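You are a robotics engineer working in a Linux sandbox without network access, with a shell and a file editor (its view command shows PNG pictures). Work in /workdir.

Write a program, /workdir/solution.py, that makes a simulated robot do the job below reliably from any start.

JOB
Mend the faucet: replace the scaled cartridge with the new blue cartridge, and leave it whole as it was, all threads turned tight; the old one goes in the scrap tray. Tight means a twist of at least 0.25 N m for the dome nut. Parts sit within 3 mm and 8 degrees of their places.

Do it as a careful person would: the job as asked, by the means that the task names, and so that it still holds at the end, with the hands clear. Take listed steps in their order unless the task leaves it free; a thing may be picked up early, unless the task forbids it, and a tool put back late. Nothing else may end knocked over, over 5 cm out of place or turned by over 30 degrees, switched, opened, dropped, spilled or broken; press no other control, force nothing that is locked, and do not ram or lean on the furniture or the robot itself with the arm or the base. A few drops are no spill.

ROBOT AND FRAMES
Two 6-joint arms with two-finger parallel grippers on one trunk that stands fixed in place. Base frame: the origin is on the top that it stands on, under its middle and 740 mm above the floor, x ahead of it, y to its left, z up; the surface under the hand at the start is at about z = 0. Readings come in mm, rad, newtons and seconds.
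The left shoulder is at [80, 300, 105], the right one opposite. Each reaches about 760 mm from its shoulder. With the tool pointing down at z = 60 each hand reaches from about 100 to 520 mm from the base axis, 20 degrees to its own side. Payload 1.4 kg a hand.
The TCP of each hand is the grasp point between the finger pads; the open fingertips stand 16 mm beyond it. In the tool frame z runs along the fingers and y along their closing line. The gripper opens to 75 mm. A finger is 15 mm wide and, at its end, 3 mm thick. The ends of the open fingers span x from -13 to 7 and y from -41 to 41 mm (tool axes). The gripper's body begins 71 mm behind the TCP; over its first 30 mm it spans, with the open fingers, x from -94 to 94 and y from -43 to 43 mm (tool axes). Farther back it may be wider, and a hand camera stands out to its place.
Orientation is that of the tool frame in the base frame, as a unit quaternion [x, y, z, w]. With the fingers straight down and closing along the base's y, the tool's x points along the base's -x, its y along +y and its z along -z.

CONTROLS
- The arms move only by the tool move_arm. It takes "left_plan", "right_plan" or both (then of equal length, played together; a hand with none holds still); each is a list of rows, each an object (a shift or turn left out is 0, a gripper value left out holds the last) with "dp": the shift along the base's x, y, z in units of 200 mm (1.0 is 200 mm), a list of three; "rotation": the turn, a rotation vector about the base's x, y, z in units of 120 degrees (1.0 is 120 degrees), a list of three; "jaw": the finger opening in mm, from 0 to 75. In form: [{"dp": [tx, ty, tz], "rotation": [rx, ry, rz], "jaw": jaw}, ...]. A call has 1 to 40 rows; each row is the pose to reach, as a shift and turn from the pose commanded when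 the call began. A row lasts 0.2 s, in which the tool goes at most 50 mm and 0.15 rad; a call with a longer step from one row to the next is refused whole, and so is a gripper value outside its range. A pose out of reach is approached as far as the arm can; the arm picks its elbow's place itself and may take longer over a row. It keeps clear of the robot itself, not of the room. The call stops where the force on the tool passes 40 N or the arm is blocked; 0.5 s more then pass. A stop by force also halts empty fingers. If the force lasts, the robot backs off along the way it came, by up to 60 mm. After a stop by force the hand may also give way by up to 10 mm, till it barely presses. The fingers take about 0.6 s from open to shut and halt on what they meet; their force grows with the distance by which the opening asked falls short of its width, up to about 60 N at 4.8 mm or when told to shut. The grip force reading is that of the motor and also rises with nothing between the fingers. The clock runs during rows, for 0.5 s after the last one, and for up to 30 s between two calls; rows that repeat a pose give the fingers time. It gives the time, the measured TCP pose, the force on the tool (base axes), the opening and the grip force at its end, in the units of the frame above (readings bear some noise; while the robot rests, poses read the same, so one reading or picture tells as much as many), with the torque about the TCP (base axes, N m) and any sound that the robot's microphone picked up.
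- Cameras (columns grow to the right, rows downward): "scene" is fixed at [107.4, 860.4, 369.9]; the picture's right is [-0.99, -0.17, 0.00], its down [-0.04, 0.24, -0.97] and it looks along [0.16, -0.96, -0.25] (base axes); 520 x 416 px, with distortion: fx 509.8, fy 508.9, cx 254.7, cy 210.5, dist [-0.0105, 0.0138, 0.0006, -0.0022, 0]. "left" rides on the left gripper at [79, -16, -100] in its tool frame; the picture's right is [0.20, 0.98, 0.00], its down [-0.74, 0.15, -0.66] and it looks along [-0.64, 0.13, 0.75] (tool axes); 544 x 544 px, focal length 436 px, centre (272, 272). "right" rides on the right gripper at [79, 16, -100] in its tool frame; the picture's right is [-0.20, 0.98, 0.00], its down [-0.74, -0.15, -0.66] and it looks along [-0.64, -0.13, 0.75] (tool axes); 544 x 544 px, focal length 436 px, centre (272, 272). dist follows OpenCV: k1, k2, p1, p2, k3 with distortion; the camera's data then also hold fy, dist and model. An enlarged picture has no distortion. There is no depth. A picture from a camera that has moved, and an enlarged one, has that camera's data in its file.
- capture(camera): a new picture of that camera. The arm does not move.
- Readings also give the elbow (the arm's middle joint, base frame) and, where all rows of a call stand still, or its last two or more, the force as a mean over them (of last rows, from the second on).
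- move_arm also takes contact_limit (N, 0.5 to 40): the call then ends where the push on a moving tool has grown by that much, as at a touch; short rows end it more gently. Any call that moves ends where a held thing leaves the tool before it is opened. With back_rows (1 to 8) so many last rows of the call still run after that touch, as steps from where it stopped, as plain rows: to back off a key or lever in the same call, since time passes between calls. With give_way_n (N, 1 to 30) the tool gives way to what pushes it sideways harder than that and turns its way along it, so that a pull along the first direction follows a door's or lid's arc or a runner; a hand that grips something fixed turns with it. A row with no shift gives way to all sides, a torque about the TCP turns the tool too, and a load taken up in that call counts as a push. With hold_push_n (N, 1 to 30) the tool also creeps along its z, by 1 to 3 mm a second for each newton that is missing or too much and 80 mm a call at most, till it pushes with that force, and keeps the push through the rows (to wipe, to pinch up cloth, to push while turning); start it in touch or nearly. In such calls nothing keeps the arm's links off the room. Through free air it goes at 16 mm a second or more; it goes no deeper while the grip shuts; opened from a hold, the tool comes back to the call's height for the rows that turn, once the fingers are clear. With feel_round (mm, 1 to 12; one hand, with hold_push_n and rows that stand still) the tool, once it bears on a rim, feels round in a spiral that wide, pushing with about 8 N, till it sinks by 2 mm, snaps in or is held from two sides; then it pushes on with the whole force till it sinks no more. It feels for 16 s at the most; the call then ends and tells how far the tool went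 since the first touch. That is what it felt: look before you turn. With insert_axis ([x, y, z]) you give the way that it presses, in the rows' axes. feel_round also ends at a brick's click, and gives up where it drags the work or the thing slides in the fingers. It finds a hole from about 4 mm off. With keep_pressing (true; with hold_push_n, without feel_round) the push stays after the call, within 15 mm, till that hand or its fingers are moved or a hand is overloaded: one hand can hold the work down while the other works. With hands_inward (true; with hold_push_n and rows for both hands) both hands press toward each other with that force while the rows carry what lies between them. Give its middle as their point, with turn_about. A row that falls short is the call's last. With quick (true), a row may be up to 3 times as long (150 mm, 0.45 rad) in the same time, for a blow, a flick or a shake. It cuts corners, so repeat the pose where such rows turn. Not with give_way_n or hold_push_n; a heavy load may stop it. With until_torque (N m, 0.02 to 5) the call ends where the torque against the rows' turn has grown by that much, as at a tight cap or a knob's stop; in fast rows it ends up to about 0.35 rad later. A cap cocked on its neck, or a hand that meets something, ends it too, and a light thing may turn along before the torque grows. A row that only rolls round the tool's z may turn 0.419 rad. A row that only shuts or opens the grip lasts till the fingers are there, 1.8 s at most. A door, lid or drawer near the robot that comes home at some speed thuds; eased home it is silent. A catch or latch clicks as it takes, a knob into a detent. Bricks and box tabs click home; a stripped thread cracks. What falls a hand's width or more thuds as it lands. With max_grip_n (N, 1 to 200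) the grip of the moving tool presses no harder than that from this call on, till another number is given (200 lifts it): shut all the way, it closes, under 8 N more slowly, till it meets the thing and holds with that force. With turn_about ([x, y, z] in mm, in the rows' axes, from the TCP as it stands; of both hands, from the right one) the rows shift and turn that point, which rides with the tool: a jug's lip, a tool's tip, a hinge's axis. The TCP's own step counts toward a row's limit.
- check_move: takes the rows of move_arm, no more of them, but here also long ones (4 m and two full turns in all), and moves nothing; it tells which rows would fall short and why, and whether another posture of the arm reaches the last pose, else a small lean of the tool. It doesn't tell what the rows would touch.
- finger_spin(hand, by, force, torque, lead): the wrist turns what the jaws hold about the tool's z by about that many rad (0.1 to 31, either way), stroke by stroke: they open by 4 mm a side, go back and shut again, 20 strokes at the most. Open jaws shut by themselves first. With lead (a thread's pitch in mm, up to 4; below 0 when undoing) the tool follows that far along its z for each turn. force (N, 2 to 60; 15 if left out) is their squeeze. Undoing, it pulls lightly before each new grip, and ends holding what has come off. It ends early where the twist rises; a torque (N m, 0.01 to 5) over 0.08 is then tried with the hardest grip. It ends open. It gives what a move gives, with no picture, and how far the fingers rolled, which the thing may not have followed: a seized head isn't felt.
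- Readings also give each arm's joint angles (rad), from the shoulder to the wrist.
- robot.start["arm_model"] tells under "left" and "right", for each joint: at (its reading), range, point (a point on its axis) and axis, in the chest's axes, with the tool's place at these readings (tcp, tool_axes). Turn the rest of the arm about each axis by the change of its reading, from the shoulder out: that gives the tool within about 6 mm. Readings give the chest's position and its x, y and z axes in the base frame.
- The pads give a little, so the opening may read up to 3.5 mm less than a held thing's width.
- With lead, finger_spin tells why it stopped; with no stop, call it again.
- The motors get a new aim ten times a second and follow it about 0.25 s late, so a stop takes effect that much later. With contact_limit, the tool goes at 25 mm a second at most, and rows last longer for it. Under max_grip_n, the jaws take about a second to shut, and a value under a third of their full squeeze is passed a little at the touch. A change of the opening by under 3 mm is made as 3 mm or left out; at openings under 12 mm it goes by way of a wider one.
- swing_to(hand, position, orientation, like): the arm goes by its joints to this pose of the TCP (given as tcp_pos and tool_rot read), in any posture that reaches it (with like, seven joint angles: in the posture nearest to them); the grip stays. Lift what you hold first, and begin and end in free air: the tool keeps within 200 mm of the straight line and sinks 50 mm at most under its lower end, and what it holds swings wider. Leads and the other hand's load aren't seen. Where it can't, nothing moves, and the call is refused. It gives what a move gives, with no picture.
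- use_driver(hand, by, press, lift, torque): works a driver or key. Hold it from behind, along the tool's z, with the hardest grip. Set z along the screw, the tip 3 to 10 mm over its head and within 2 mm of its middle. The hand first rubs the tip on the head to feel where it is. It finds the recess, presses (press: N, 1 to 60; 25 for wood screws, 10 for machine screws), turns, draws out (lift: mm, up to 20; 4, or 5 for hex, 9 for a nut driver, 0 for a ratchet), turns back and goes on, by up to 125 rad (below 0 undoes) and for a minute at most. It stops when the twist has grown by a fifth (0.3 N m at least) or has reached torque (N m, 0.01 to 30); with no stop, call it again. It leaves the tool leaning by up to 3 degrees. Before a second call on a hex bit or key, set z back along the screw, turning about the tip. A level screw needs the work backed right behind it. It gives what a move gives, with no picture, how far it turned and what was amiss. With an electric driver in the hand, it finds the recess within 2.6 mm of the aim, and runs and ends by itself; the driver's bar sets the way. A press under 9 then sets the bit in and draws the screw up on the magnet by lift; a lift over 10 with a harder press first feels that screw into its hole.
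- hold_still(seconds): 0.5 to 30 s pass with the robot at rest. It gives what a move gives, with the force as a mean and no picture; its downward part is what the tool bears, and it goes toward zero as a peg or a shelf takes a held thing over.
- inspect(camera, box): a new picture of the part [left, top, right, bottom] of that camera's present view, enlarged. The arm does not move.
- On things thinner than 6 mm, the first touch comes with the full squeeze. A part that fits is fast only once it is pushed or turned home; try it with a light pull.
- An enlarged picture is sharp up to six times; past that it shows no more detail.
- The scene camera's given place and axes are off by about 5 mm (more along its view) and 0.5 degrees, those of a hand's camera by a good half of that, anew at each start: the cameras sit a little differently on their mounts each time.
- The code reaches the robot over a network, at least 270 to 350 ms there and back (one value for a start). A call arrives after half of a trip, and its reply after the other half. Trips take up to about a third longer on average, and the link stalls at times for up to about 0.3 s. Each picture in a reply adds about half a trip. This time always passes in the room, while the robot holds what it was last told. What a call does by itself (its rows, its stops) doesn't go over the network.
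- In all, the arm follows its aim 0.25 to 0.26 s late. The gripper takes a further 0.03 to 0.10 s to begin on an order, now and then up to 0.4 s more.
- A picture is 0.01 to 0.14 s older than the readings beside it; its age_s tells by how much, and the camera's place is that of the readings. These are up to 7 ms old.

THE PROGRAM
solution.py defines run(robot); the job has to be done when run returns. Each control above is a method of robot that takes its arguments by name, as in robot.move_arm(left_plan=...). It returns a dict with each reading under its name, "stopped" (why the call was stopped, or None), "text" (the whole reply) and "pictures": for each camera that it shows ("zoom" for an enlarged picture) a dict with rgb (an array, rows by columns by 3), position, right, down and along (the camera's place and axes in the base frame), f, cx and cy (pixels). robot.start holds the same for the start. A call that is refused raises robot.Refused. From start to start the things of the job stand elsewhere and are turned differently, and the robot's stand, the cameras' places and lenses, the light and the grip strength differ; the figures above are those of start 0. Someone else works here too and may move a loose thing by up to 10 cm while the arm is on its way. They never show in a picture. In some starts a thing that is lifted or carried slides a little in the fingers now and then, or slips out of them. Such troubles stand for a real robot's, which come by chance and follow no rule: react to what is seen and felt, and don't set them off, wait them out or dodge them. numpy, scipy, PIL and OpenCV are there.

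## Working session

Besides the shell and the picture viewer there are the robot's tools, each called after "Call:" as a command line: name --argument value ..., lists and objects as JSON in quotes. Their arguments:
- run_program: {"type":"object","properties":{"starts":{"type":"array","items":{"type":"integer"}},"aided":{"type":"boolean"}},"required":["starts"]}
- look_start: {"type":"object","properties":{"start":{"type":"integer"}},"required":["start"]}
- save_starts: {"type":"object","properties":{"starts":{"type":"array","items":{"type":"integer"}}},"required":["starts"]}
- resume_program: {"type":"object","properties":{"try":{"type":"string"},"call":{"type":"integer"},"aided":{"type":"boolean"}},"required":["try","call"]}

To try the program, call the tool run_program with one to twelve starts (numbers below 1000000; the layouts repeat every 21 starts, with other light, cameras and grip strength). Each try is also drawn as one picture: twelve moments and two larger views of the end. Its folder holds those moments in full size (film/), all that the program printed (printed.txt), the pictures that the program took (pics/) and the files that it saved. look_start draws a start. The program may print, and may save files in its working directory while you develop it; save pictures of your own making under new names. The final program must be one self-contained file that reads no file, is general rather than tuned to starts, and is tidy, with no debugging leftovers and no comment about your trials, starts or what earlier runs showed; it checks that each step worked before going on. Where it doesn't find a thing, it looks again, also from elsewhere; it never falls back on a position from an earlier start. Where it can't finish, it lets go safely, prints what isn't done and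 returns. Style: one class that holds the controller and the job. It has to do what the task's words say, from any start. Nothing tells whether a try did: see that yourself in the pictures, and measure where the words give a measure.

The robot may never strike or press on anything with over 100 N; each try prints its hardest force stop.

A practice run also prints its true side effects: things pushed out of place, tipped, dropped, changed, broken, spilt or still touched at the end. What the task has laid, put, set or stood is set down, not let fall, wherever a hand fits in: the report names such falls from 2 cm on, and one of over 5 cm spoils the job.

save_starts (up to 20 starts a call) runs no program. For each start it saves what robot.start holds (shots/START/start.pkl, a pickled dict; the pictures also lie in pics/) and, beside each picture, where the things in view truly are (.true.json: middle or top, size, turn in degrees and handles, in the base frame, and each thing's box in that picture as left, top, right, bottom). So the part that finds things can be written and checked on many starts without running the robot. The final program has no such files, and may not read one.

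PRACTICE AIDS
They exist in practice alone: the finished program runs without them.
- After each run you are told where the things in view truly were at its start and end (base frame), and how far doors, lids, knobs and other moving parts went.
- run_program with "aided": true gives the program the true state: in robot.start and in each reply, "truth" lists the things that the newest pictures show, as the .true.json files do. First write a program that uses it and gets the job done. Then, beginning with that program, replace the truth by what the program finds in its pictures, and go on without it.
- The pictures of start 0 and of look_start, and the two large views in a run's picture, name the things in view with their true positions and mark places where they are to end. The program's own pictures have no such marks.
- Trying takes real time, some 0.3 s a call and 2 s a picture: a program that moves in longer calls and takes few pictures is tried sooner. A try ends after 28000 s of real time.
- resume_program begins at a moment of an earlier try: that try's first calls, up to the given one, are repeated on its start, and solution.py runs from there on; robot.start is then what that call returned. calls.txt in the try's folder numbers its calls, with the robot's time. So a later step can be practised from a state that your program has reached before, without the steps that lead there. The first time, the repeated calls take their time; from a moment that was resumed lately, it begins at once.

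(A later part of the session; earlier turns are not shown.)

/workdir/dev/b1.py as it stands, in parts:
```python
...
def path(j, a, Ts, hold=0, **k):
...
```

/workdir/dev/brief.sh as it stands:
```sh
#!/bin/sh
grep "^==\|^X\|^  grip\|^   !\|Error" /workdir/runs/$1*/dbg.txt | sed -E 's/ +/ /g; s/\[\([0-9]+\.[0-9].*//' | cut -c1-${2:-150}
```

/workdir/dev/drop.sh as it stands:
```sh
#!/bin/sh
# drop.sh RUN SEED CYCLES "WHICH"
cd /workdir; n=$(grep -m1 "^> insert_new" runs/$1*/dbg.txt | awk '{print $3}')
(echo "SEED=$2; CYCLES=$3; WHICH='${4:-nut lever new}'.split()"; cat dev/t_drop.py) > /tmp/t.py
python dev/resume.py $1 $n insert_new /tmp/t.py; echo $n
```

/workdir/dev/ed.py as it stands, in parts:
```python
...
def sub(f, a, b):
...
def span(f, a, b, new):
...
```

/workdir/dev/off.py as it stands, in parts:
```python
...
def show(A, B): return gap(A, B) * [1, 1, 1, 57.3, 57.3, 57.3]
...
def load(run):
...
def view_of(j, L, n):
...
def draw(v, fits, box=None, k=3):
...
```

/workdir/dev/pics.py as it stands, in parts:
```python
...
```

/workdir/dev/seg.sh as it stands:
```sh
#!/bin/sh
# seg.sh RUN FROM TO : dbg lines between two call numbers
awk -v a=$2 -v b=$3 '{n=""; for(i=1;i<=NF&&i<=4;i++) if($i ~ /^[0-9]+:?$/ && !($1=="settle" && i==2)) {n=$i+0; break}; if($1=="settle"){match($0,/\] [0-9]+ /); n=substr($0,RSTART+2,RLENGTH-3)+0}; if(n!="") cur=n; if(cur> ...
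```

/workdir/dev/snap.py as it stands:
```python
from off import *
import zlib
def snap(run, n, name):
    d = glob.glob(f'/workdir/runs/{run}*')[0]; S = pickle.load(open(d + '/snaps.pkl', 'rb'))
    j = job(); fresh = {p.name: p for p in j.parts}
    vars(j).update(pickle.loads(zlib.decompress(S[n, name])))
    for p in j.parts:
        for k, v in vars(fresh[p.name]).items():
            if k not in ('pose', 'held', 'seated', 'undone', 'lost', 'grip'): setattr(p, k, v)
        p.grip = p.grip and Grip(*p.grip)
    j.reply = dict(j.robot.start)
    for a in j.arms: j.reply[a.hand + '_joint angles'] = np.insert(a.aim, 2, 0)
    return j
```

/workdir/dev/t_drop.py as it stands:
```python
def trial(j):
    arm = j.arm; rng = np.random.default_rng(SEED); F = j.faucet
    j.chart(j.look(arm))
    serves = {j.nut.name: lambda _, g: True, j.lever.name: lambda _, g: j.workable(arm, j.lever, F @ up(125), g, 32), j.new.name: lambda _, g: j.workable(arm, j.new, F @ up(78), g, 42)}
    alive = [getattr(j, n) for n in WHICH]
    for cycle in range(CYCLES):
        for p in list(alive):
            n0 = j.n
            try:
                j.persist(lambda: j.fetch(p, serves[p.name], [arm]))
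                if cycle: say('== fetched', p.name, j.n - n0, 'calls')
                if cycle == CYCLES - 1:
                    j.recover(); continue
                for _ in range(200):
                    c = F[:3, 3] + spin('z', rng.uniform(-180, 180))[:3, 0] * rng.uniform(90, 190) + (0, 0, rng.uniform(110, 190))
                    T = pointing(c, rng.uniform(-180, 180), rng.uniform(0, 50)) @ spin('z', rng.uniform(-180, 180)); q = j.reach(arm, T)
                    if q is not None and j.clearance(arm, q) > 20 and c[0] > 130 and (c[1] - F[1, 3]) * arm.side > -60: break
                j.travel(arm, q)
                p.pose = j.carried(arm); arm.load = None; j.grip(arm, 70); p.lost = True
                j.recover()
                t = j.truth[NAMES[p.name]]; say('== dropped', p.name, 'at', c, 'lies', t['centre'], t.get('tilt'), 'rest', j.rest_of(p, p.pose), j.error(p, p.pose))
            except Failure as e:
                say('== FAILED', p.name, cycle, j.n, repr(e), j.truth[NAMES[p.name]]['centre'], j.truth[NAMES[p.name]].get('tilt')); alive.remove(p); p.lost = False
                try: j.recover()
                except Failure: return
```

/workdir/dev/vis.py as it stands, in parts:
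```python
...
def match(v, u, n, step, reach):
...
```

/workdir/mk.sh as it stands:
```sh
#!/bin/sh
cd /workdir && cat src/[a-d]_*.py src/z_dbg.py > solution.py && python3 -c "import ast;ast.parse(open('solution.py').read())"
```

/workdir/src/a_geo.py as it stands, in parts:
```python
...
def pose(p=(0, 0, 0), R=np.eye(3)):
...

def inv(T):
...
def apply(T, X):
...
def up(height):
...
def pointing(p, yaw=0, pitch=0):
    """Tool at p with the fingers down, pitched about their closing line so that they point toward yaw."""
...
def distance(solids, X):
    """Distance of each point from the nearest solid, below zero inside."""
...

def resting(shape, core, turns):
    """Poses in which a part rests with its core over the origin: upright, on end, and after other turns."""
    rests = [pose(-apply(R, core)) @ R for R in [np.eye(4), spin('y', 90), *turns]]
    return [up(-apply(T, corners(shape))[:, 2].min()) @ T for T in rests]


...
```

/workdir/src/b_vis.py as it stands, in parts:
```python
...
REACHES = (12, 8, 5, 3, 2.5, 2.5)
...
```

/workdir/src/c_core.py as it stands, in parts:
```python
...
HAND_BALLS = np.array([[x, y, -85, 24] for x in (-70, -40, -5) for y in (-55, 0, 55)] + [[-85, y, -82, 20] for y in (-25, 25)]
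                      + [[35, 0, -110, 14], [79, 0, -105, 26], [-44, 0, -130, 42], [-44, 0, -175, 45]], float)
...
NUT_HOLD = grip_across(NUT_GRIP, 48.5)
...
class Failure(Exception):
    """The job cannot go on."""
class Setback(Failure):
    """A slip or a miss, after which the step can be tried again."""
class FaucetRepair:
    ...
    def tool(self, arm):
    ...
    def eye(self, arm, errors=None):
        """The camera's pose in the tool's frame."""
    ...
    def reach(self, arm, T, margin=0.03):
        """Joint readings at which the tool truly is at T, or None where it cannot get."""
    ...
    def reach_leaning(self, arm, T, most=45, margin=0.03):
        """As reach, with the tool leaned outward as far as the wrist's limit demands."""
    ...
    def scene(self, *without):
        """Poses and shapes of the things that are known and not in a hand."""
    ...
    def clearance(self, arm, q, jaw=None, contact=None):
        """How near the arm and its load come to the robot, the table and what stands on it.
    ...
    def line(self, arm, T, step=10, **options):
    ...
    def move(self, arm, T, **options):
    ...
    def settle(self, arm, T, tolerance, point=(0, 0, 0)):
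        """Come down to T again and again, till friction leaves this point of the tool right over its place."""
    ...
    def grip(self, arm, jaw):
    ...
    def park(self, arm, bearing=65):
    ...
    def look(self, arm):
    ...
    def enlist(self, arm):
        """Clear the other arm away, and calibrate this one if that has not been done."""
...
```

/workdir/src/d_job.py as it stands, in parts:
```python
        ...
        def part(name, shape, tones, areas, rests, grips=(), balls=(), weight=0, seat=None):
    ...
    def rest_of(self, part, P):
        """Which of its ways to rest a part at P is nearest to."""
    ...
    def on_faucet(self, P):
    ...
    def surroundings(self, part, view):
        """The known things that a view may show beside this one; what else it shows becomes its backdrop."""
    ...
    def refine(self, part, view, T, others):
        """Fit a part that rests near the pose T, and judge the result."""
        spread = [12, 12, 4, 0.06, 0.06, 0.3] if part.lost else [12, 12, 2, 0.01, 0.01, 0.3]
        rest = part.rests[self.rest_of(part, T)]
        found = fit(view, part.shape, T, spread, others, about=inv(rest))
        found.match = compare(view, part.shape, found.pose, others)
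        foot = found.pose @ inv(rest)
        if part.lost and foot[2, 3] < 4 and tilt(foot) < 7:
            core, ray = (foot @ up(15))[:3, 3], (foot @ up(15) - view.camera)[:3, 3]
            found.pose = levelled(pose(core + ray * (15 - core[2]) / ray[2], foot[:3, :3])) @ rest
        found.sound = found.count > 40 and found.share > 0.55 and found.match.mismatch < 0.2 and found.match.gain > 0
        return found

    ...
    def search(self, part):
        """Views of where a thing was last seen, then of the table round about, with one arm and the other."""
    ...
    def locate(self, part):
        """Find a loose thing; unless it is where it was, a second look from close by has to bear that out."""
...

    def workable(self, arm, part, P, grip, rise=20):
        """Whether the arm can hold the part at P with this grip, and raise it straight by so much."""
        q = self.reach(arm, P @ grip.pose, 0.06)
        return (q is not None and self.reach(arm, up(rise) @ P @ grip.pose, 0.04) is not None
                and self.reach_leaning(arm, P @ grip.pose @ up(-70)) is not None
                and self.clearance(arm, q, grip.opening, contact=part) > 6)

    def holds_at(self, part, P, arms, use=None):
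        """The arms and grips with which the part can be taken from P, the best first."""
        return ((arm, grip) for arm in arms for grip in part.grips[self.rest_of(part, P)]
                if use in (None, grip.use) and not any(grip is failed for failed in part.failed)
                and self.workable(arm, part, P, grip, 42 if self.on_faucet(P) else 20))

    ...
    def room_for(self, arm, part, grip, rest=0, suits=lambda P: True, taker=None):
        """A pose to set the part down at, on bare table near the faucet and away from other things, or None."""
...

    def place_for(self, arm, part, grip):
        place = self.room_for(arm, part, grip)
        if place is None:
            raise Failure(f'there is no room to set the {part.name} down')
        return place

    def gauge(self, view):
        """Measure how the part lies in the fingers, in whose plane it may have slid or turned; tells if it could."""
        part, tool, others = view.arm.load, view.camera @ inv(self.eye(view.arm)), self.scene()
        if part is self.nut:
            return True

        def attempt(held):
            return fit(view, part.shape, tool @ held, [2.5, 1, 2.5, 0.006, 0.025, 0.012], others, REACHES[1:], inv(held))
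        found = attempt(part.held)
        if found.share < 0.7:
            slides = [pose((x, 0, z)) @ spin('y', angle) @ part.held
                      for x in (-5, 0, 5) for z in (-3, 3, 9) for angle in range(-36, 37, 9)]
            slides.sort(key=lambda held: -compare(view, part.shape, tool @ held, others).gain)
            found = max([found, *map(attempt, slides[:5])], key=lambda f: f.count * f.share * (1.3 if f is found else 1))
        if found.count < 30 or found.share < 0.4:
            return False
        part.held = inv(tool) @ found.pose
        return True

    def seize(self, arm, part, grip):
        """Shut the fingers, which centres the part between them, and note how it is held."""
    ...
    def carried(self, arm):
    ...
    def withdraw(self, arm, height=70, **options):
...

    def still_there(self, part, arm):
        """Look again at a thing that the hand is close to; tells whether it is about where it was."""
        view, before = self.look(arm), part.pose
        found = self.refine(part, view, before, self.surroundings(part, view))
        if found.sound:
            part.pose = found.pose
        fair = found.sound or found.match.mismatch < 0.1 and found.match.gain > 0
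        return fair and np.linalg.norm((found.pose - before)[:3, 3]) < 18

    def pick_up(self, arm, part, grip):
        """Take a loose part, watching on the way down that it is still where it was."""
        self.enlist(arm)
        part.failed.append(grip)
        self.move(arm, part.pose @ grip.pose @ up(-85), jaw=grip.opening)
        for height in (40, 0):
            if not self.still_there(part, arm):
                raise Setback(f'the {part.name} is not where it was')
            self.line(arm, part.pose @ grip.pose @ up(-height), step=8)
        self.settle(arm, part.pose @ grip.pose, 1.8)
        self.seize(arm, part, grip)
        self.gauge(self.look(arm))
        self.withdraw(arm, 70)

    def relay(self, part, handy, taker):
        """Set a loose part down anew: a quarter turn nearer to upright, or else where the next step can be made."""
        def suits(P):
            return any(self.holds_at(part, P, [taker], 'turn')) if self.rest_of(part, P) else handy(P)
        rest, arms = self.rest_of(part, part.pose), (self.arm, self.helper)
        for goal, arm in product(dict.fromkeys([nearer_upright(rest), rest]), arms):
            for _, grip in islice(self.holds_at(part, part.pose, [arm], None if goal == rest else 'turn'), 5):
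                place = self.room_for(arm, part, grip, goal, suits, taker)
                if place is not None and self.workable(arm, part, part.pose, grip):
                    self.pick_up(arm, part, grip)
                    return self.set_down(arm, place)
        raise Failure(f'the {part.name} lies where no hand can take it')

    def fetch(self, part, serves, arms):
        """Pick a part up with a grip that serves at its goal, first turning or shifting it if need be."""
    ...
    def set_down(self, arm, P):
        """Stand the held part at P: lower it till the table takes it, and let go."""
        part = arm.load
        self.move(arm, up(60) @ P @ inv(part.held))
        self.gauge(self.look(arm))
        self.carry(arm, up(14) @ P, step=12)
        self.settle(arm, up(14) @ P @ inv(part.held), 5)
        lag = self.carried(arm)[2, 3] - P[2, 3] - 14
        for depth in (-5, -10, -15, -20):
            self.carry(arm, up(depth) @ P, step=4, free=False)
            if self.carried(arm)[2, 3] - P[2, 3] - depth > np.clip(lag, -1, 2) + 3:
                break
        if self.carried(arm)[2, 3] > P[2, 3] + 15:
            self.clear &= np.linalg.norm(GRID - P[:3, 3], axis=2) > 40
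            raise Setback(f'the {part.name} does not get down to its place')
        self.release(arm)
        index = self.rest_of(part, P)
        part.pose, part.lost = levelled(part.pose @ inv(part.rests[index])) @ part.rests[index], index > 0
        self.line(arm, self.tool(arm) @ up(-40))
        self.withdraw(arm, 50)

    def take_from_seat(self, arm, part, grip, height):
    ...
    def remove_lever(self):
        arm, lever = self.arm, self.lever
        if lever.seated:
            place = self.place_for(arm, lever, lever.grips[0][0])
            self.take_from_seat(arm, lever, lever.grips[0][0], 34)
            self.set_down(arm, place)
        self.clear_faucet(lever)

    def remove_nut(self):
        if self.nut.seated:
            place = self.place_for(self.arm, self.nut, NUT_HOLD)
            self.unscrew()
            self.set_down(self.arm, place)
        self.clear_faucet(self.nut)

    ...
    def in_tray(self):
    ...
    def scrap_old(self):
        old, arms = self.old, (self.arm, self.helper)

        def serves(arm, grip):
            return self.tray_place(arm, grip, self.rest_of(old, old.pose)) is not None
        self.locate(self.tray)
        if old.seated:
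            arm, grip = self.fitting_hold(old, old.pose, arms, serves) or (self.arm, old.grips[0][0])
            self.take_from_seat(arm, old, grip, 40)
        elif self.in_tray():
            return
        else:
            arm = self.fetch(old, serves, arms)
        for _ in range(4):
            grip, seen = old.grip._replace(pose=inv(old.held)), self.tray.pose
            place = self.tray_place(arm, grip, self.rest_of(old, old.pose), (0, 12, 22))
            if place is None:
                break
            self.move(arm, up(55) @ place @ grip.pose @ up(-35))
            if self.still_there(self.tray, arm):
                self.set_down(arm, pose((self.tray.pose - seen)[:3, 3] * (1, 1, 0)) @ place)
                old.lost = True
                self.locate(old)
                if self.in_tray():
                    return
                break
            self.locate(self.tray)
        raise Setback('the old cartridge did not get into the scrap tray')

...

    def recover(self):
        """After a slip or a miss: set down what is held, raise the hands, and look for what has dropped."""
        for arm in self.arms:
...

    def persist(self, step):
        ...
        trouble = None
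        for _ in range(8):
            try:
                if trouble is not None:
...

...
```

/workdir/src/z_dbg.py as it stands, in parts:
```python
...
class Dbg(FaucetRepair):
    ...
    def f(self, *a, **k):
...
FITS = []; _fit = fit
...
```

```bash
cd /workdir/dev && cat ed.py && cat > /tmp/e.py <<'EOF'
from ed import *
sub(D, """        found.sound = found.count > 40 and found.share > 0.55 and found.match.mismatch < 0.2 and found.match.gain > 0
""", """        found.sharp = found.count > 40 and found.share > 0.55 and found.match.mismatch < 0.2
        found.sound = found.sharp and found.match.gain > 120
""")
span(D, "    def still_there(", "    def relay(", '''    def still_there(self, part, arm):
        """Look again at a thing that the hand is close to; tells whether it is about where it was, or hidden."""
        view, before = self.look(arm), part.pose
        found = self.refine(part, view, before, self.surroundings(part, view))
        if found.sharp:
            part.pose = found.pose
        fair = found.sharp or found.match.in_view < 0.3 or found.match.mismatch < 0.1 and found.match.gain > 0
        return fair and np.linalg.norm((found.pose - before)[:3, 3]) < 18

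    def pick_up(self, arm, part, grip):
        """Take a loose part, watching on the way down that it is still where it was."""
        self.enlist(arm)
        part.failed.append(grip)
        self.move(arm, approach(part.pose @ grip.pose)[0], jaw=grip.opening)
        for stage in (1, 2):
            if not self.still_there(part, arm):
                raise Setback(f'the {part.name} is not where it was')
            self.line(arm, approach(part.pose @ grip.pose)[stage], step=8)
        self.settle(arm, part.pose @ grip.pose, 1.8)
        self.seize(arm, part, grip)
        self.gauge(self.look(arm))
        self.withdraw(arm, 70)

''')
span(D, "    def workable(", "    def holds_at(", '''    def workable(self, arm, part, P, grip, rise=20):
        """Whether the arm can get to the part at P with this grip, and raise it straight by so much."""
        above, behind, T = approach(P @ grip.pose)

        def postures():
            yield self.reach(arm, T, 0.06)
            yield self.reach(arm, up(rise) @ T, 0.04)
            yield self.reach_leaning(arm, behind, 30)
            yield self.reach_leaning(arm, above)
        return all(q is not None and self.clearance(arm, q, grip.opening, contact=part) > 6 for q in postures())

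''')
sub(G, '''def resting(''', '''def approach(T):
    """The tool's stations on its way to a grip at T: over it, right behind it, and there."""
    return up(45) @ T @ up(-40), T @ up(-40), T


def resting(''')
sub(D, """        self.line(arm, self.tool(arm) @ up(-40))
        self.withdraw(arm, 50)
""", """        for station in approach(self.tool(arm))[1::-1]:
            self.line(arm, station)
""")
sub(D, """        part, tool, others = view.arm.load, view.camera @ inv(self.eye(view.arm)), self.scene()
        if part is self.nut:
            return True
""", """        part, tool, others = view.arm.load, view.camera @ inv(self.eye(view.arm)), self.scene()
        self.surroundings(part, view)
        if part is self.nut:
            return True
""")
sub(D, "for _ in range(8):\n            try:", "for _ in range(14):\n            try:")
EOF
python /tmp/e.py; cat > r13.py <<'EOF'
"""gauge offline"""
from off import *
import off; FITS = []; _fit = fit
def fit(*a, **k):
    FITS.append(_fit(*a, **k)); return FITS[-1]
off.fit = fit
j, L = load(sys.argv[1]); ims = []
for n in map(int, sys.argv[2:]):
    v = view_of(j, L, n); FITS.clear(); p = v.arm.load; h = p.held; r = j.gauge(v); print(n, r, [(f.count, round(float(f.share), 2)) for f in FITS[:3]], show(p.held, h))
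    v.rgb = np.where((v.backdrop < -.2)[..., None], v.rgb * [1, .6, 1], v.rgb).astype(np.uint8)
    ims.append(draw(v, FITS[:1], k=1))
cv2.imwrite('/tmp/p.png', np.hstack(ims[:2]))
EOF
cp /tmp/e.py . ; python e.py 2>/dev/null; python r13.py 040_start20 273 297 321 325 315
```

```text
G='/workdir/src/a_geo.py'; V='/workdir/src/b_vis.py'; C='/workdir/src/c_core.py'; D='/workdir/src/d_job.py'; Z='/workdir/src/z_dbg.py'
def sub(f, a, b):
    s=open(f).read(); assert s.count(a) == 1, (f, a, s.count(a)); open(f,'w').write(s.replace(a,b))
def span(f, a, b, new):
    s=open(f).read(); i=s.index(a); k=len(s) if b is None else s.index(b, i + 1); open(f,'w').write(s[:i]+new+s[k:])
273 False [(47, 0.35), (36, 0.28), (30, 0.31)] [0. 0. 0. 0. 0. 0.]
297 True [(48, 0.36), (45, 0.36), (30, 0.29)] [ 2.2  0.3 -1.8  0.  -0.1 -0.2]
321 True [(62, 0.53), (59, 0.51), (61, 0.52)] [ 0.7  0.2 -0.7 -0.   0.5 -0.2]
325 True [(71, 0.61), (69, 0.59), (38, 0.35)] [ 0.3  0.  -0.1 -0.   0.4 -0.1]
315 True [(135, 0.87)] [ 1.3 -0.6 -1.2  0.1 -0.6  0.2]Traceback (most recent call last):
  File "/tmp/e.py", line 1, in <module>
    from ed import *
ModuleNotFoundError: No module named 'ed'
```

View /tmp/p.png

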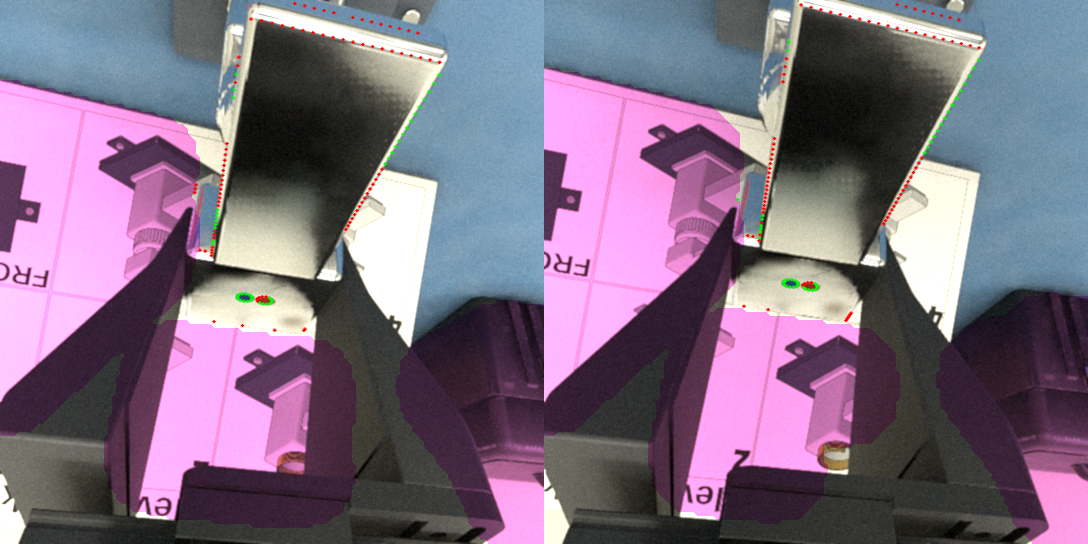

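```bash
cd /workdir/dev && cat > r14.py <<'EOF'
"""gauge variants over logged views"""
from off import *
import time
res = {}
for d in sorted(glob.glob('/workdir/runs/040*')):
    j, L = load(os.path.basename(d))
    for r in L['views']:
        if not r['load'] or r['load'][0] == 'dome nut' or r['tag'] in ('locate', 'scrap_old', 'room_for'): continue
        v = view_of(j, L, r['n']); p = v.arm.load; tool = v.camera @ inv(j.eye(v.arm)); others = j.scene(); j.surroundings(p, v)
        def attempt(held, reaches): return fit(v, p.shape, tool @ held, [2.5, 1, 2.5, 0.006, 0.025, 0.012], others, reaches, inv(held))
        A = attempt(p.held, REACHES[1:]); B = attempt(p.held, (20, 14) + REACHES[1:])
        C = max([A] + [attempt(pose((s, 0, -s)) @ p.held, REACHES[1:]) for s in (-2, 2)], key=lambda f: f.count)
        res.setdefault((p.name, r['tag']), []).append([A.share, B.share, C.share, A.count, B.count, C.count])
        if max(A.count, B.count, C.count) > 1.15 * min(A.count, B.count, C.count): print(d[-7:], r['n'], p.name, r['tag'], [(f.count, round(float(f.share), 2)) for f in (A, B, C)], show(B.pose, A.pose)[:3], show(C.pose, A.pose)[:3])
np.set_printoptions(precision=2)
for k, x in res.items(): print(k, len(x), np.mean(x, 0), np.min(x, 0))
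EOF
time python r14.py
```

```text
start19 170 new cartridge insert_new [(54, 0.31), (177, 0.89), (54, 0.31)] [  0.2   0.6 -11.7] [0. 0. 0.]
start20 267 lever pick_up [(114, 0.73), (136, 0.86), (135, 0.86)] [-2.2  0.   0.8] [-2.2  0.   0.8]
start20 273 lever refit_lever [(47, 0.35), (66, 0.51), (66, 0.51)] [-2.  -0.3  1. ] [-2.  -0.3  1.1]
start20 276 lever set_down [(109, 0.69), (127, 0.81), (126, 0.8)] [-1.7  0.1  0.7] [-1.8  0.1  0.7]
start20 297 lever refit_lever [(48, 0.36), (55, 0.45), (57, 0.47)] [-1.8 -0.1  1. ] [-2.  -0.2  1. ]
('lever', 'set_down') 11 [  0.79   0.8    0.8  123.82 125.55 125.82] [  0.63   0.63   0.63  99.    99.   101.  ]
('old cartridge', 'set_down') 10 [  0.79   0.79   0.8  118.9  118.8  120.2 ] [  0.69   0.68   0.7  107.   106.   108.  ]
('new cartridge', 'pick_up') 15 [  0.89   0.89   0.89 178.33 178.27 179.07] [ 0.46  0.45  0.46 57.   56.   57.  ]
('new cartridge', 'insert_new') 10 [  0.83   0.89   0.84 168.1  180.4  168.6 ] [  0.31   0.79   0.31  54.   128.    54.  ]
('new cartridge', 'enter') 10 [  0.86   0.86   0.86 178.2  178.2  179.  ] [  0.8   0.8   0.8 144.  144.  144. ]
('lever', 'pick_up') 12 [  0.79   0.82   0.82 122.17 125.   126.67] [  0.66   0.66   0.66 104.   104.   111.  ]
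('lever', 'refit_lever') 11 [ 0.65  0.68  0.68 75.18 78.09 78.64] [ 0.35  0.45  0.47 47.   55.   57.  ]
('lever', 'enter') 9 [ 0.73  0.72  0.74 84.   83.89 85.67] [ 0.61  0.61  0.61 71.   71.   71.  ]
('new cartridge', 'set_down') 4 [  0.75   0.74   0.75 138.75 138.25 139.5 ] [ 0.35  0.33  0.35 39.   37.   39.  ]
real	0m48.623s
user	0m48.119s
sys	0m0.267s
```

```bash
cd /workdir/dev && cat resume.py && cat > e.py <<'EOF'
from ed import *
sub(D, """            return fit(view, part.shape, tool @ held, [2.5, 1, 2.5, 0.006, 0.025, 0.012], others, REACHES[1:], inv(held))
""", """            return fit(view, part.shape, tool @ held, spread, others, (20, *REACHES), inv(held))
""")
sub(D, """        if part is self.nut:
            return True

        def attempt""", """        if part is self.nut:
            return True
        spread = [2.5, 1, 2.5, 0.006, 0.025, 0.012]

        def attempt""")
sub(D, "found.count < 30 or found.share < 0.4:\n            return False\n        part.held", "found.count < 30 or found.share < 0.35:\n            return False\n        part.held")
sub(D, """        elif self.in_tray():
            return
        else:
            arm = self.fetch(old, serves, arms)
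""", """        else:
            self.locate(old)
            if self.in_tray():
                return
            arm = self.fetch(old, serves, arms)
""")
span(D, "    def recover(", None, '''    def free_hands(self):
        """Set down what is held, and raise the open hands."""
        for arm in self.arms:
            part = arm.load
            if part is not None:
                if self.on_faucet(self.carried(arm)):
                    self.line(arm, up(150 - min(self.carried(arm)[2, 3], 130)) @ self.tool(arm), step=5)
                grips = part.grip._replace(pose=inv(part.held)), part.grip
                self.set_down(arm, self.place_for(arm, part, grips, self.rest_of(part, part.pose)))
            elif self.tool(arm)[2, 3] < 200:
                self.grip(arm, 70)
                with suppress(Setback):
                    self.withdraw(arm, 70)

    def recover(self):
        """After a slip or a miss: free the hands, and look for what has dropped."""
        self.free_hands()
        for part in self.parts:
            if part.lost and not (part is self.old and self.in_tray()):
                self.locate(part)

    def persist(self, step):
        """Do a step; after a slip or a miss, put things in order and try it again."""
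        trouble = None
        for _ in range(14):
            try:
                if trouble is not None:
                    self.recover()
                return step()
            except Setback as error:
                trouble = error
        raise Failure(trouble)

    def stand_back(self):
        self.free_hands()
        for arm in self.arms:
            self.park(arm)

    def work(self):
        steps = [(self.survey, 'find the things'), (self.remove_lever, 'pull the lever off'),
                 (self.remove_nut, 'unscrew the dome nut'), (self.scrap_old, 'put the old cartridge in the scrap tray'),
                 (self.insert_new, 'put the new cartridge in'), (self.refit_nut, 'screw the dome nut on tight'),
                 (self.refit_lever, 'press the lever on'), (self.scrap_old, 'check the scrap tray')]
        try:
            while steps:
                self.persist(steps[0][0])
                del steps[0]
            print('The faucet is mended.')
        except Failure as reason:
            print(f'Stopped, because {reason}. Not done: ' + '; '.join(words for _, words in steps) + '.')
        for _ in range(3):
            with suppress(Failure):
                return self.stand_back()
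        print('The hands could not be cleared away.')
''')
span(D, "    def place_for(", "    def gauge(", '''    def place_for(self, arm, part, grips, rest=0):
        for grip in grips:
            place = self.room_for(arm, part, grip, rest)
            if place is not None:
                return place
        raise Failure(f'there is no room to set the {part.name} down')

''')
sub(D, "self.place_for(arm, lever, lever.grips[0][0])", "self.place_for(arm, lever, lever.grips[0][:1])")
sub(D, "self.place_for(self.arm, self.nut, NUT_HOLD)", "self.place_for(self.arm, self.nut, [NUT_HOLD])")
EOF
python e.py; cat > /tmp/t.py <<'EOF'
def trial(j):
    j.persist(j.refit_nut); j.persist(j.refit_lever); j.persist(j.scrap_old); j.stand_back()
EOF
cd ..; python dev/resume.py 040_start10 224 refit_nut /tmp/t.py
```

```text
"""resume.py RUN CALL NAME file_with_trial"""
import sys, glob, pickle, base64, os
run, n, name, f = sys.argv[1:5]
os.system('/workdir/mk.sh')
S = pickle.load(open(glob.glob(f'/workdir/runs/{run}*')[0] + '/snaps.pkl', 'rb'))
code = open(f).read() if os.path.exists(f) else f'def trial(j):\n    {f}\n'
open('/workdir/solution.py', 'a').write(f"\nBLOB = {base64.b64encode(S[int(n), name])!r}\n" + code)
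```

Call:
resume_program --try "040_start10" --call 224 --aided true

```text
start 10: the program ran to its end; ended at 1045 s after 165 calls; force stops 0; side effects: none; picture: runs/041_start10/film.png
truly, at the start (base frame, mm): blue cartridge middle [190.0, 56.0, 33.0], turned 179.0 degrees; dome nut middle [315.0, 100.0, 108.0], turned -90.0 degrees; lever handle middle [282.0, 100.0, 138.0], turned -90.0 degrees; scrap top [316.0, -235.0, 4.0], turned -73.0 degrees; scrap tray middle [316.0, -235.0, 15.0], turned -73.0 degrees; leaflet middle [600.0, 18.0, 133.0], turned -78.0 degrees; pen pot middle [710.0, -450.0, 49.0], turned -90.0 degrees; tool box middle [700.0, 590.0, 62.0], turned -90.0 degrees
truly, at the end (base frame, mm): dome nut middle [315.0, 100.0, 108.0], turned -14.0 degrees; lever handle middle [282.0, 100.0, 138.0], turned -90.0 degrees; scaled cartridge middle [312.0, -239.0, 37.0], turned -156.0 degrees; scrap top [316.0, -235.0, 4.0], turned -73.0 degrees; scrap tray middle [316.0, -235.0, 15.0], turned -73.0 degrees
truly, parts that move: tool box lid turns from 0 (shut) to 105 (open) degrees: -0 at the start, -0 to -0 on the way, -0 at the end
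END 389 1044.8
```

```bash
cd /workdir && grep -v "sight\|room_for\|settle\|    go\|twist" runs/041*/dbg.txt | sed -E 's/ +/ /g; s/array//g' | cut -c1-170 | head -75
```

```text
> refit_nut 224 t=621.1
> fetch 224 t=621.1 dome nut
> locate 224 t=621.1 dome nut
 spot 226 dome nut True [(170, 0.98, 2, 0.02, 1155), (168, 0.97, 2, 0.02, 1170)] (([540.2, 297.2, 26. ]), 2, 'err [ 0.6 -0.5 0. ] tilt 180/180')
 spot 228 dome nut True [(128, 0.92, 2, 0.04, 1195), (25, 0.37, 1, 0.18, 1372)] (([540.2, 297.6, 26. ]), 2, 'err [ 0.5 -0.1 0. ] tilt 180/180')
> relay 228 t=633.8 dome nut
 grip 230 l dome nut rest 2 turn w48.5 o70 slant 45 to 46 at [540.2 297.6 26. ]
> pick_up 230 t=643.0 dome nut
 there 232 dome nut True 98 0.94 m0.05 err [-0.6 -1.7 0. ] tilt 180/180
 there 234 dome nut True 58 0.57 m0.07 err [-1.6 -3.7 0. ] tilt 180/180
 gauge 241 dome nut True [] [0. 0. 0. 0. 0. 0.] err [-2.6 -3.8 0. ] tilt 180/180
> set_down 242 t=663.9
 gauge 244 dome nut True [] [0. 0. 0. 0. 0. 0.] err [-6.4 0.5 0.6] tilt 179/180
> locate 250 t=678.6 dome nut
 spot 252 dome nut True [(167, 0.97, 2, 0.02, 1233), (166, 0.96, 2, 0.02, 1182)] (([398.3, 239.6, 26. ]), 2, 'err [0.2 0.1 0. ] tilt 180/180')
 spot 254 dome nut True [(158, 1.0, 2, 0.02, 1795), (157, 0.99, 2, 0.02, 1813)] (([397. , 239.8, 26. ]), 2, 'err [-1.1 0.3 0. ] tilt 180/180')
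> relay 254 t=695.4 dome nut
 grip 256 l dome nut rest 2 turn w48.5 o70 slant 45 to 0 at [397. 239.8 26. ]
> pick_up 256 t=702.0 dome nut
 there 258 dome nut True 98 0.94 m0.05 err [-1.3 -1.4 0. ] tilt 180/180
 there 260 dome nut True 62 0.61 m0.09 err [-1.4 -0.8 0. ] tilt 180/180
 gauge 263 dome nut True [] [0. 0. 0. 0. 0. 0.] err [-1.2 1.1 -0. ] tilt 180/180
> set_down 264 t=717.6
 ! 265 ['stopped in row 20 (left hand): the held thing left the tool; the commanded pose is now the measured one'] [(0.0, 41.0), (0.0, 42.8)]
X set_down 265: Setback('the dome nut slipped out of the fingers')
> recover 265 t=722.6
> locate 267 t=726.4 dome nut
 spot 270 dome nut True [(173, 0.91, 0, 0.02, 624), (15, 0.45, 1, 0.09, 115)] (([310.2, 435.6, 0. ]), 0, 'err [ 0.7 2.8 -0. ] yaw -46 tilt 0/0')
 spot 272 dome nut True [(182, 0.98, 0, 0.01, 1455), (180, 0.98, 0, 0.02, 1447)] (([309.2, 436. , 0. ]), 0, 'err [-0.2 3.2 -0. ] yaw -46 tilt 0/0')
> refit_nut 272 t=743.1
> fetch 272 t=743.1 dome nut
> locate 272 t=743.1 dome nut
 spot 274 dome nut True [(176, 0.93, 0, 0.01, 1169), (175, 0.94, 0, 0.01, 1175)] (([309.5, 437.5, 0. ]), 0, 'err [ 0.1 4.7 -0. ] yaw -46 tilt 0/0')
 spot 276 dome nut True [(142, 0.82, 0, 0.01, 1431), (141, 0.81, 0, 0.01, 1440)] (([309.7, 436.1, 0. ]), 0, 'err [ 0.3 3.3 -0. ] yaw -46 tilt 0/0')
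 grip 276 l dome nut rest 0 fit w48.5 o70 slant 0 to 0 at [309.7 436.1 0. ]
> pick_up 276 t=754.5 dome nut
 there 278 dome nut True 176 1.00 m0.01 err [-1.7 2.7 -0. ] yaw -50 tilt 0/0
 there 280 dome nut True 146 0.88 m0.02 err [-0.7 2.8 -0. ] yaw -46 tilt 0/0
 gauge 285 dome nut True [] [0. 0. 0. 0. 0. 0.] err [-0.3 1.9 0. ] yaw -46 tilt 1/0
> start_thread 286 t=776.3
 gauge 291 dome nut True [] [0. 0. 0. 0. 0. 0.] err [-0.3 -0.7 0.1] yaw -46 tilt 2/2
 gauge 296 dome nut True [] [0. 0. 0. 0. 0. 0.] err [-0.9 -1.3 0.3] yaw -46 tilt 0/0
> hook_on 296 t=794.1
> tighten 305 t=818.5
 ! 328 ['stopped in row 6 (left hand): the torque grew by the amount asked; the commanded pose is now the measured one'] [(47.7, 53.8), (0.0, 43.0)]
 home 338 dome nut True 164 0.69 [-0.4 0.1 -0.5 0.2 -0.1 -1.3] err [0. 0. 0.] yaw -76 tilt 0/0
> refit_lever 338 t=939.5
> fetch 338 t=939.5 lever
> locate 338 t=939.5 lever
 spot 341 lever True [(231, 0.95, 0, 0.02, 3362), (231, 0.95, 0, 0.02, 3384)] (([372.8, 348.8, -0.2]), 0, 'err [ 0.8 4. -0.7] yaw 0 tilt 0/0')
 grip 341 l lever rest 0 fit w44 o66 slant 20 to 0 at [372.8 348.8 -0.2]
> pick_up 341 t=946.6 lever
 there 343 lever True 177 0.85 m0.02 err [ 3.3 0.4 -0.5] yaw -0 tilt 0/0
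 there 345 lever True 198 0.86 m0.02 err [ 3.7 0.7 -0.5] yaw -0 tilt 1/0
 gauge 350 lever True [(125, 0.77)] [-0.7 -0.4 -1.6 0.1 -1. 0.4] err [3.8 3.4 2.2] yaw -0 tilt 1/0
 gauge 356 lever True [(110, 0.84)] [ 0.3 -0.1 -0.6 0.1 -0.1 -0. ] err [ 2.2 -0. 1.1] yaw -1 tilt 0/1
> enter 356 t=976.0
 gauge 360 lever True [(111, 0.83)] [-0.1 0.2 0.3 0.1 0.1 -0. ] err [ 1.7 -0.3 1.2] yaw -1 tilt 0/1
 ! 374 ['heard: snap'] [(43.7, 56.8), (0.0, 42.6)]
 home 378 lever True 137 0.73 [ 0.2 -0.2 0.2 -0.1 -0.1 -0.1] err [0. 0. 0.5] yaw 0 tilt 0/0
> scrap_old 378 t=1011.1
> locate 378 t=1011.1 scrap tray
 spot 381 scrap tray True [(128, 0.82, 0, 0.07, 28052), (128, 0.82, 0, 0.07, 28036)] (([ 317.6, -234.6, -1.4]), 0, 'err [-3.4 -1.4 -1.4] yaw 180 tilt 0/0')
> locate 381 t=1022.8 old cartridge
 spot 383 old cartridge True [(127, 0.91, 0, 0.07, 3312), (96, 0.88, 0, 0.09, 3241)] (([ 313.2, -240.1, 6.4]), 0, 'err [-4.5 -1.6 2.4] yaw -166 tilt 2/0')
 spot 385 old cartridge True [(137, 0.95, 0, 0.07, 4333), (136, 0.96, 0, 0.06, 4316)] (([ 312.3, -240.5, 7. ]), 0, 'err [-5.4 -2. 3. ] yaw -175 tilt 2/0')
```

```bash
cd /workdir && sed -i 's/and c\[0\] > 130 and/and 130 < c[0] < F[0, 3] + 70 and/' dev/t_drop.py && dev/drop.sh 040_start14 3 6 "nut lever"
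```

```text
141
```

Call:
resume_program --try "040_start14" --call 141 --aided true

```text
start 14: the program ran to its end; ended at 676 s after 103 calls; force stops 0; side effects: none; picture: runs/042_start14/film.png
truly, at the start (base frame, mm): blue cartridge middle [272.0, 202.0, 33.0], turned -168.0 degrees; dome nut middle [315.0, 100.0, 108.0], turned -90.0 degrees; lever handle middle [282.0, 100.0, 138.0], turned -90.0 degrees; scrap tray middle [187.0, -179.0, 15.0], turned -70.0 degrees; leaflet middle [634.0, 138.0, 133.0], turned -108.0 degrees; pen pot middle [710.0, -450.0, 49.0], turned -90.0 degrees; tool box lid middle [699.0, 590.0, 167.0], turned to -0.0 degrees (shut 0.0, open 105.0); tool box middle [700.0, 590.0, 62.0], turned -90.0 degrees
truly, at the end (base frame, mm): blue cartridge middle [324.0, 220.0, 17.0], turned 109.0 degrees; dome nut middle [220.0, 179.0, 13.0], turned -117.0 degrees; lever handle middle [175.0, 127.0, 14.0], turned 94.0 degrees; scaled cartridge middle [186.0, -176.0, 37.0], turned -167.0 degrees; scrap tray middle [187.0, -179.0, 15.0], turned -70.0 degrees
truly, parts that move: tool box lid turns from 0 (shut) to 105 (open) degrees: -0 at the start, -0 to -0 on the way, -0 at the end
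END 244 676.0
```

```bash
cd /workdir && dev/brief.sh 042 150
```

```text
 grip 144 l dome nut rest 0 fit w48.5 o70 slant 0 to 85 at [171.2 -9.1 0. ]
== dropped dome nut at [205.4 190.5 147.7] lies [205.0, 192.0, 13.0] 0 rest 0 err [-2.2 -0.8 0. ] yaw -17 tilt 0/0
 grip 163 l lever rest 0 fit w44 o66 slant 20 to -0 at [466. 303.9 -0.1]
== dropped lever at [239.8 182.1 154.9] lies [175.0, 127.0, 14.0] 180 rest 2 err [-2.3 -2. -1. ] tilt 180/180
 grip 191 l dome nut rest 0 fit w48.5 o70 slant 0 to -61 at [206. 188.4 0. ]
 ! 213 ['stopped in row 6 (left hand): the held thing left the tool; the commanded pose is now the measured one'] 
X pick_up 213: Setback('the dome nut slipped out of the fingers')
X relay 232: Failure('the dome nut lies where no hand can take it')
== FAILED dome nut 1 232 Failure('the dome nut lies where no hand can take it') [220.0, 179.0, 13.0] 0
X relay 242: Failure('the lever lies where no hand can take it')
== FAILED lever 1 242 Failure('the lever lies where no hand can take it') [175.0, 127.0, 14.0] 180
```

```bash
cd /workdir && dev/seg.sh 042 163 244 | grep -v "sight\|room_for" | cut -c1-190; cd dev; python pics.py 042 165 232
```

```text
 spot 163 lever True [(217, 0.93, 0, 0.02, 2747), (217, 0.93, 0, 0.02, 2747)] (([466. , 303.9, -0.1]), 0, 'err [-1.6 2.4 -0.6] yaw 1 tilt 0/0')
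 grip 163 l lever rest 0 fit w44 o66 slant 20 to -0 at [466. 303.9 -0.1]
> pick_up 163 t=428.3 lever
 there 165 lever True 160 0.92 m0.02 err [ 0.2 0.8 -1.3] yaw 0 tilt 0/0
 there 167 lever True 191 0.90 m0.02 err [ 1. 0.3 -1.4] yaw 0 tilt 0/0
 settle 2 [ 0. -0.2 -0. ] 172 l tool [133.6 204.7 23. ] yaw 180 tilt 159.6 F [ 0.7 -1. 0.9] tz 0.05 w 65.7 g 0.0
 gauge 174 lever True [(118, 0.84)] [ 0.6 -0.3 -0.9 -0. -0.1 -0.1] err [ 0.1 1.4 -0.8] yaw -0 tilt 0/0
> recover 177 t=457.8
 spot 181 lever True [(196, 0.82, 2, 0.03, 2868), (18, 0.15, 1, 0.14, 2015)] (([211.7, 127. , 26.5]), 2, 'err [-2.3 1.2 -1. ] tilt 180/180')
 spot 183 lever True [(162, 0.78, 2, 0.03, 4299), (161, 0.77, 2, 0.03, 4298)] (([211.6, 124.6, 26.5]), 2, 'err [-2.3 -2. -1. ] tilt 180/180')
 spot 185 dome nut True [(194, 0.88, 0, 0.02, 906), (30, 0.27, 1, 0.29, 844)] (([206.3, 188.1, 0. ]), 0, 'err [-1.9 -1.3 0. ] yaw -14 tilt 0/0')
 spot 187 dome nut True [(167, 0.9, 0, 0.03, 1288), (166, 0.9, 0, 0.02, 1307)] (([206.2, 188.3, 0. ]), 0, 'err [-2. -1.1 0. ] yaw -14 tilt 0/0')
== dropped lever at [239.8 182.1 154.9] lies [175.0, 127.0, 14.0] 180 rest 2 err [-2.3 -2. -1. ] tilt 180/180
 spot 189 dome nut True [(180, 0.87, 0, 0.02, 904), (29, 0.27, 1, 0.3, 743)] (([206.6, 188.2, 0. ]), 0, 'err [-1.6 -1.1 0. ] yaw -14 tilt 0/0')
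 spot 191 dome nut True [(169, 0.91, 0, 0.02, 1269), (166, 0.9, 0, 0.03, 1314)] (([206. , 188.4, 0. ]), 0, 'err [-2.2 -1. 0. ] yaw -14 tilt 0/0')
 grip 191 l dome nut rest 0 fit w48.5 o70 slant 0 to -61 at [206. 188.4 0. ]
> pick_up 191 t=511.6 dome nut
 there 193 dome nut True 167 0.95 m0.02 err [-1.5 -0.7 0. ] yaw -17 tilt 0/0
 there 195 dome nut True 148 0.89 m0.02 err [-1.9 -1.6 0. ] yaw -20 tilt 0/0
 settle 7 [0.3 2.7 5.4] 210 l tool [-113.8 95.3 27.4] yaw 75 tilt 179.4 F [-6.5 9.3 26.4] tz -0.34 w 69.0 g 0.0
 gauge 212 dome nut True [] [0. 0. 0. 0. 0. 0.] err [-3.8 -0. 0.5] yaw -15 tilt 3/0
 ! 213 ['stopped in row 6 (left hand): the held thing left the tool; the commanded pose is now the measured one'] [(0.0, 38.3), (0.0, 37.6)]
X pick_up 213: Setback('the dome nut slipped out of the fingers')
> recover 213 t=547.1 SAG [ 0. 2.8 2.1 -2.8 -1.3 -0.8]
 spot 218 lever True [(155, 0.86, 2, 0.1, 1554), (21, 0.16, 1, 0.15, 833)] (([211.8, 125.2, 26.5]), 2, 'err [-2.1 -1.5 -1. ] tilt 180/180')
 spot 220 lever True [(166, 0.8, 2, 0.03, 4759), (57, 0.25, 0, 0.05, 3627)] (([212.5, 125.2, 26.5]), 2, 'err [-1.4 -1.3 -1. ] tilt 180/180')
 spot 222 dome nut False [(29, 0.28, 1, 0.3, 869), (21, 0.23, 1, 0.29, 1101)] 
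 spot 224 dome nut False [(14, 0.1, 1, 0.15, 1946), (13, 0.09, 1, 0.1, 2241)] 
 spot 226 dome nut True [(141, 0.7, 0, 0.08, 1007), (15, 0.52, 1, 0.16, 173)] (([224.9, 175.5, 0. ]), 0, 'err [-1.2 -0.8 0. ] yaw -12 tilt 0/0')
 spot 228 dome nut True [(153, 0.83, 0, 0.04, 1146), (7, 0.06, 1, 0.37, 2063)] (([224.8, 176.2, 0. ]), 0, 'err [-1.3 -0.1 0. ] yaw -11 tilt 0/0')
 spot 230 dome nut True [(119, 0.65, 0, 0.06, 608), (0, 0.0, 1, 0.22, 759)] (([224.7, 176. , 0. ]), 0, 'err [-1.5 -0.3 0. ] yaw -12 tilt 0/0')
 spot 232 dome nut True [(157, 0.83, 0, 0.07, 1170), (19, 0.22, 1, 0.23, 1393)] (([224.5, 176.1, 0. ]), 0, 'err [-1.7 -0.3 0. ] yaw -12 tilt 0/0')
> relay 232 t=618.7 dome nut
X relay 232: Failure('the dome nut lies where no hand can take it')
== FAILED dome nut 1 232 Failure('the dome nut lies where no hand can take it') [220.0, 179.0, 13.0] 0
> recover 232 t=618.7
 spot 236 lever True [(167, 0.78, 2, 0.03, 2705), (167, 0.78, 2, 0.03, 2705)] (([212. , 124.7, 26.5]), 2, 'err [-2. -1.8 -1. ] tilt 180/180')
 spot 238 lever True [(180, 0.86, 2, 0.05, 2922), (180, 0.86, 2, 0.05, 2923)] (([211.4, 126.5, 26.5]), 2, 'err [-2.5 -0.7 -1. ] tilt 180/180')
 spot 240 lever True [(172, 0.86, 2, 0.07, 1386), (172, 0.86, 2, 0.07, 1387)] (([212.1, 125.9, 26.5]), 2, 'err [-1.8 -1.2 -1. ] tilt 180/180')
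 spot 242 lever True [(148, 0.72, 2, 0.03, 4790), (102, 0.5, 2, 0.06, 3448)] (([211.9, 125.5, 26.5]), 2, 'err [-2. -1.1 -1. ] tilt 180/180')
> relay 242 t=665.9 lever
X relay 242: Failure('the lever lies where no hand can take it')
> recover 242 t=665.9
```

View /tmp/p.png

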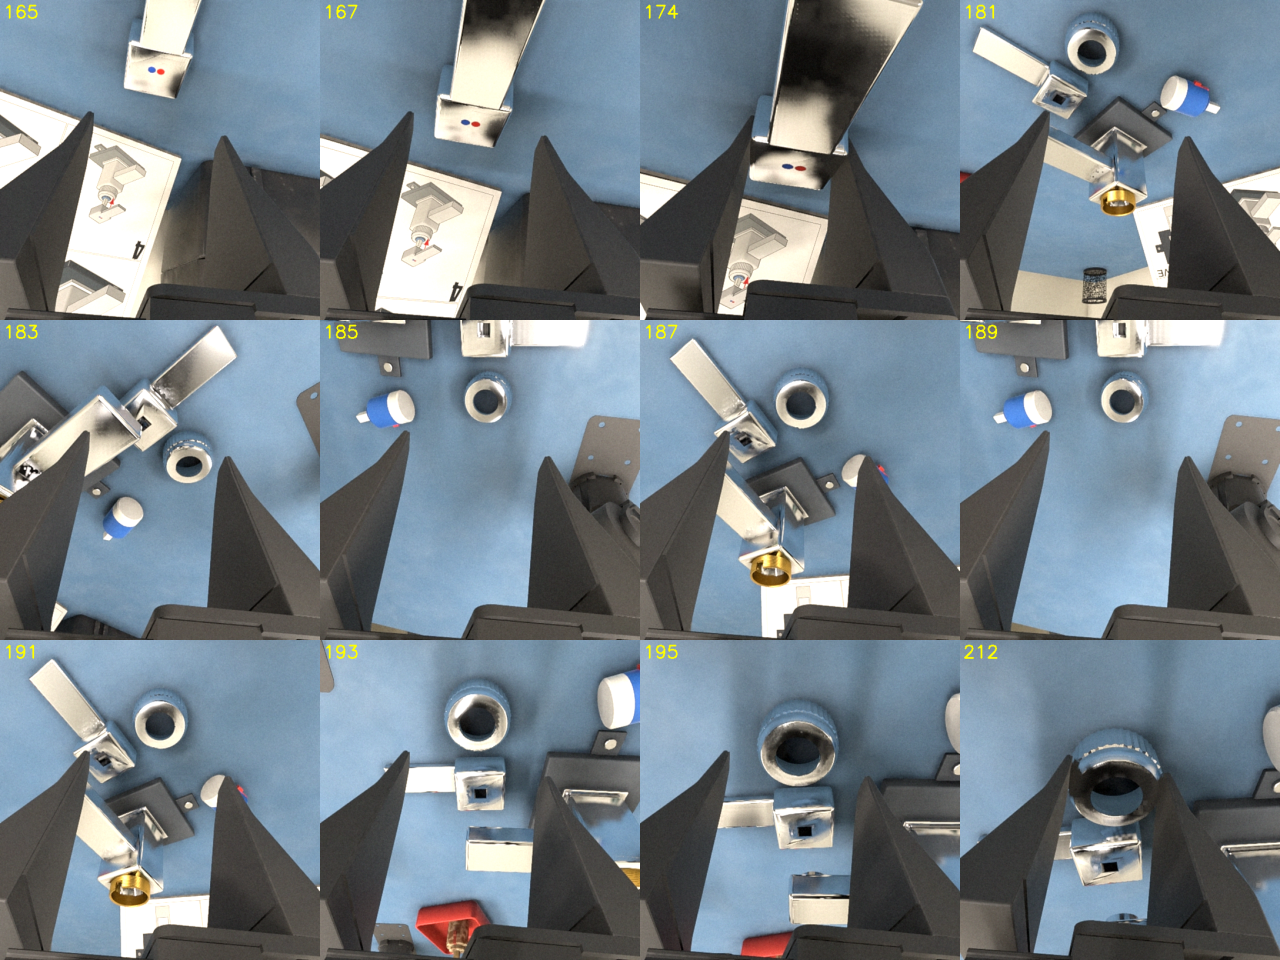

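```bash
cd /workdir && cat runs/037*/dbg.txt runs/040*/dbg.txt | grep "    settle" | python3 -c "
import sys,re,numpy as np
F=[]
for l in sys.stdin:
    f=np.array(re.search(r'F \[(.*?)\]',l).group(1).split(),float); F.append(np.linalg.norm(f))
    if F[-1]>7: print(l[:150].strip())
print(len(F),np.percentile(F,[50,90,99,100]))"; cd dev; cat > r12.py <<'EOF'
from snap import *
j = snap('042', 191, 'pick_up'); p = j.nut; arm = j.arm
T = pointing(j.faucet[:3, 3] + (-113.8, 95.3, 27.4), 75 - 180)
for b in ([-50, 3, -36, 6], [-40, 10, -55, 20], [-64, 4, -52, 9], [-75, 4, -62, 9]):
    X = np.array([np.array(b[:3]) * (1, s, 1) + (0, s * 35, 0) for s in (1, -1)], float)
    print(b, [distance(S, apply(inv(P) @ T, X)) - b[3] for P, S in j.scene(p)[:2]])
print([distance(S, apply(inv(P) @ T, HAND_BALLS[:, :3])) - HAND_BALLS[:, 3] for P, S in j.scene(p)[:1]])
EOF
python r12.py; ls ../runs/042*/film | head -20
```

```text
145 [2.05426386 3.15843857 4.72482335 5.87281874]
[-50, 3, -36, 6] [array([10.5, 51.2]), array([30.9, 42.4])]
[-40, 10, -55, 20] [array([ 6.1, 48.6]), array([36.3, 48.5])]
[-64, 4, -52, 9] [array([-2.2, 45.4]), array([43.9, 54.4])]
[-75, 4, -62, 9] [array([ 7.3, 46.7]), array([53.9, 64.8])]
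[array([ 55.7,  17.9,  15.3,  62.3,  29.5,  20.9,  80.9,  56. ,  41.1,  34.7,  16.3, 112. , 136.1,  48.4,  88.3])]
00_0s.png
01_28s.png
02_60s.png
03_94s.png
04_121s.png
05_159s.png
06_211s.png
07_273s.png
08_341s.png
09_447s.png
10_568s.png
11_676s.png
```

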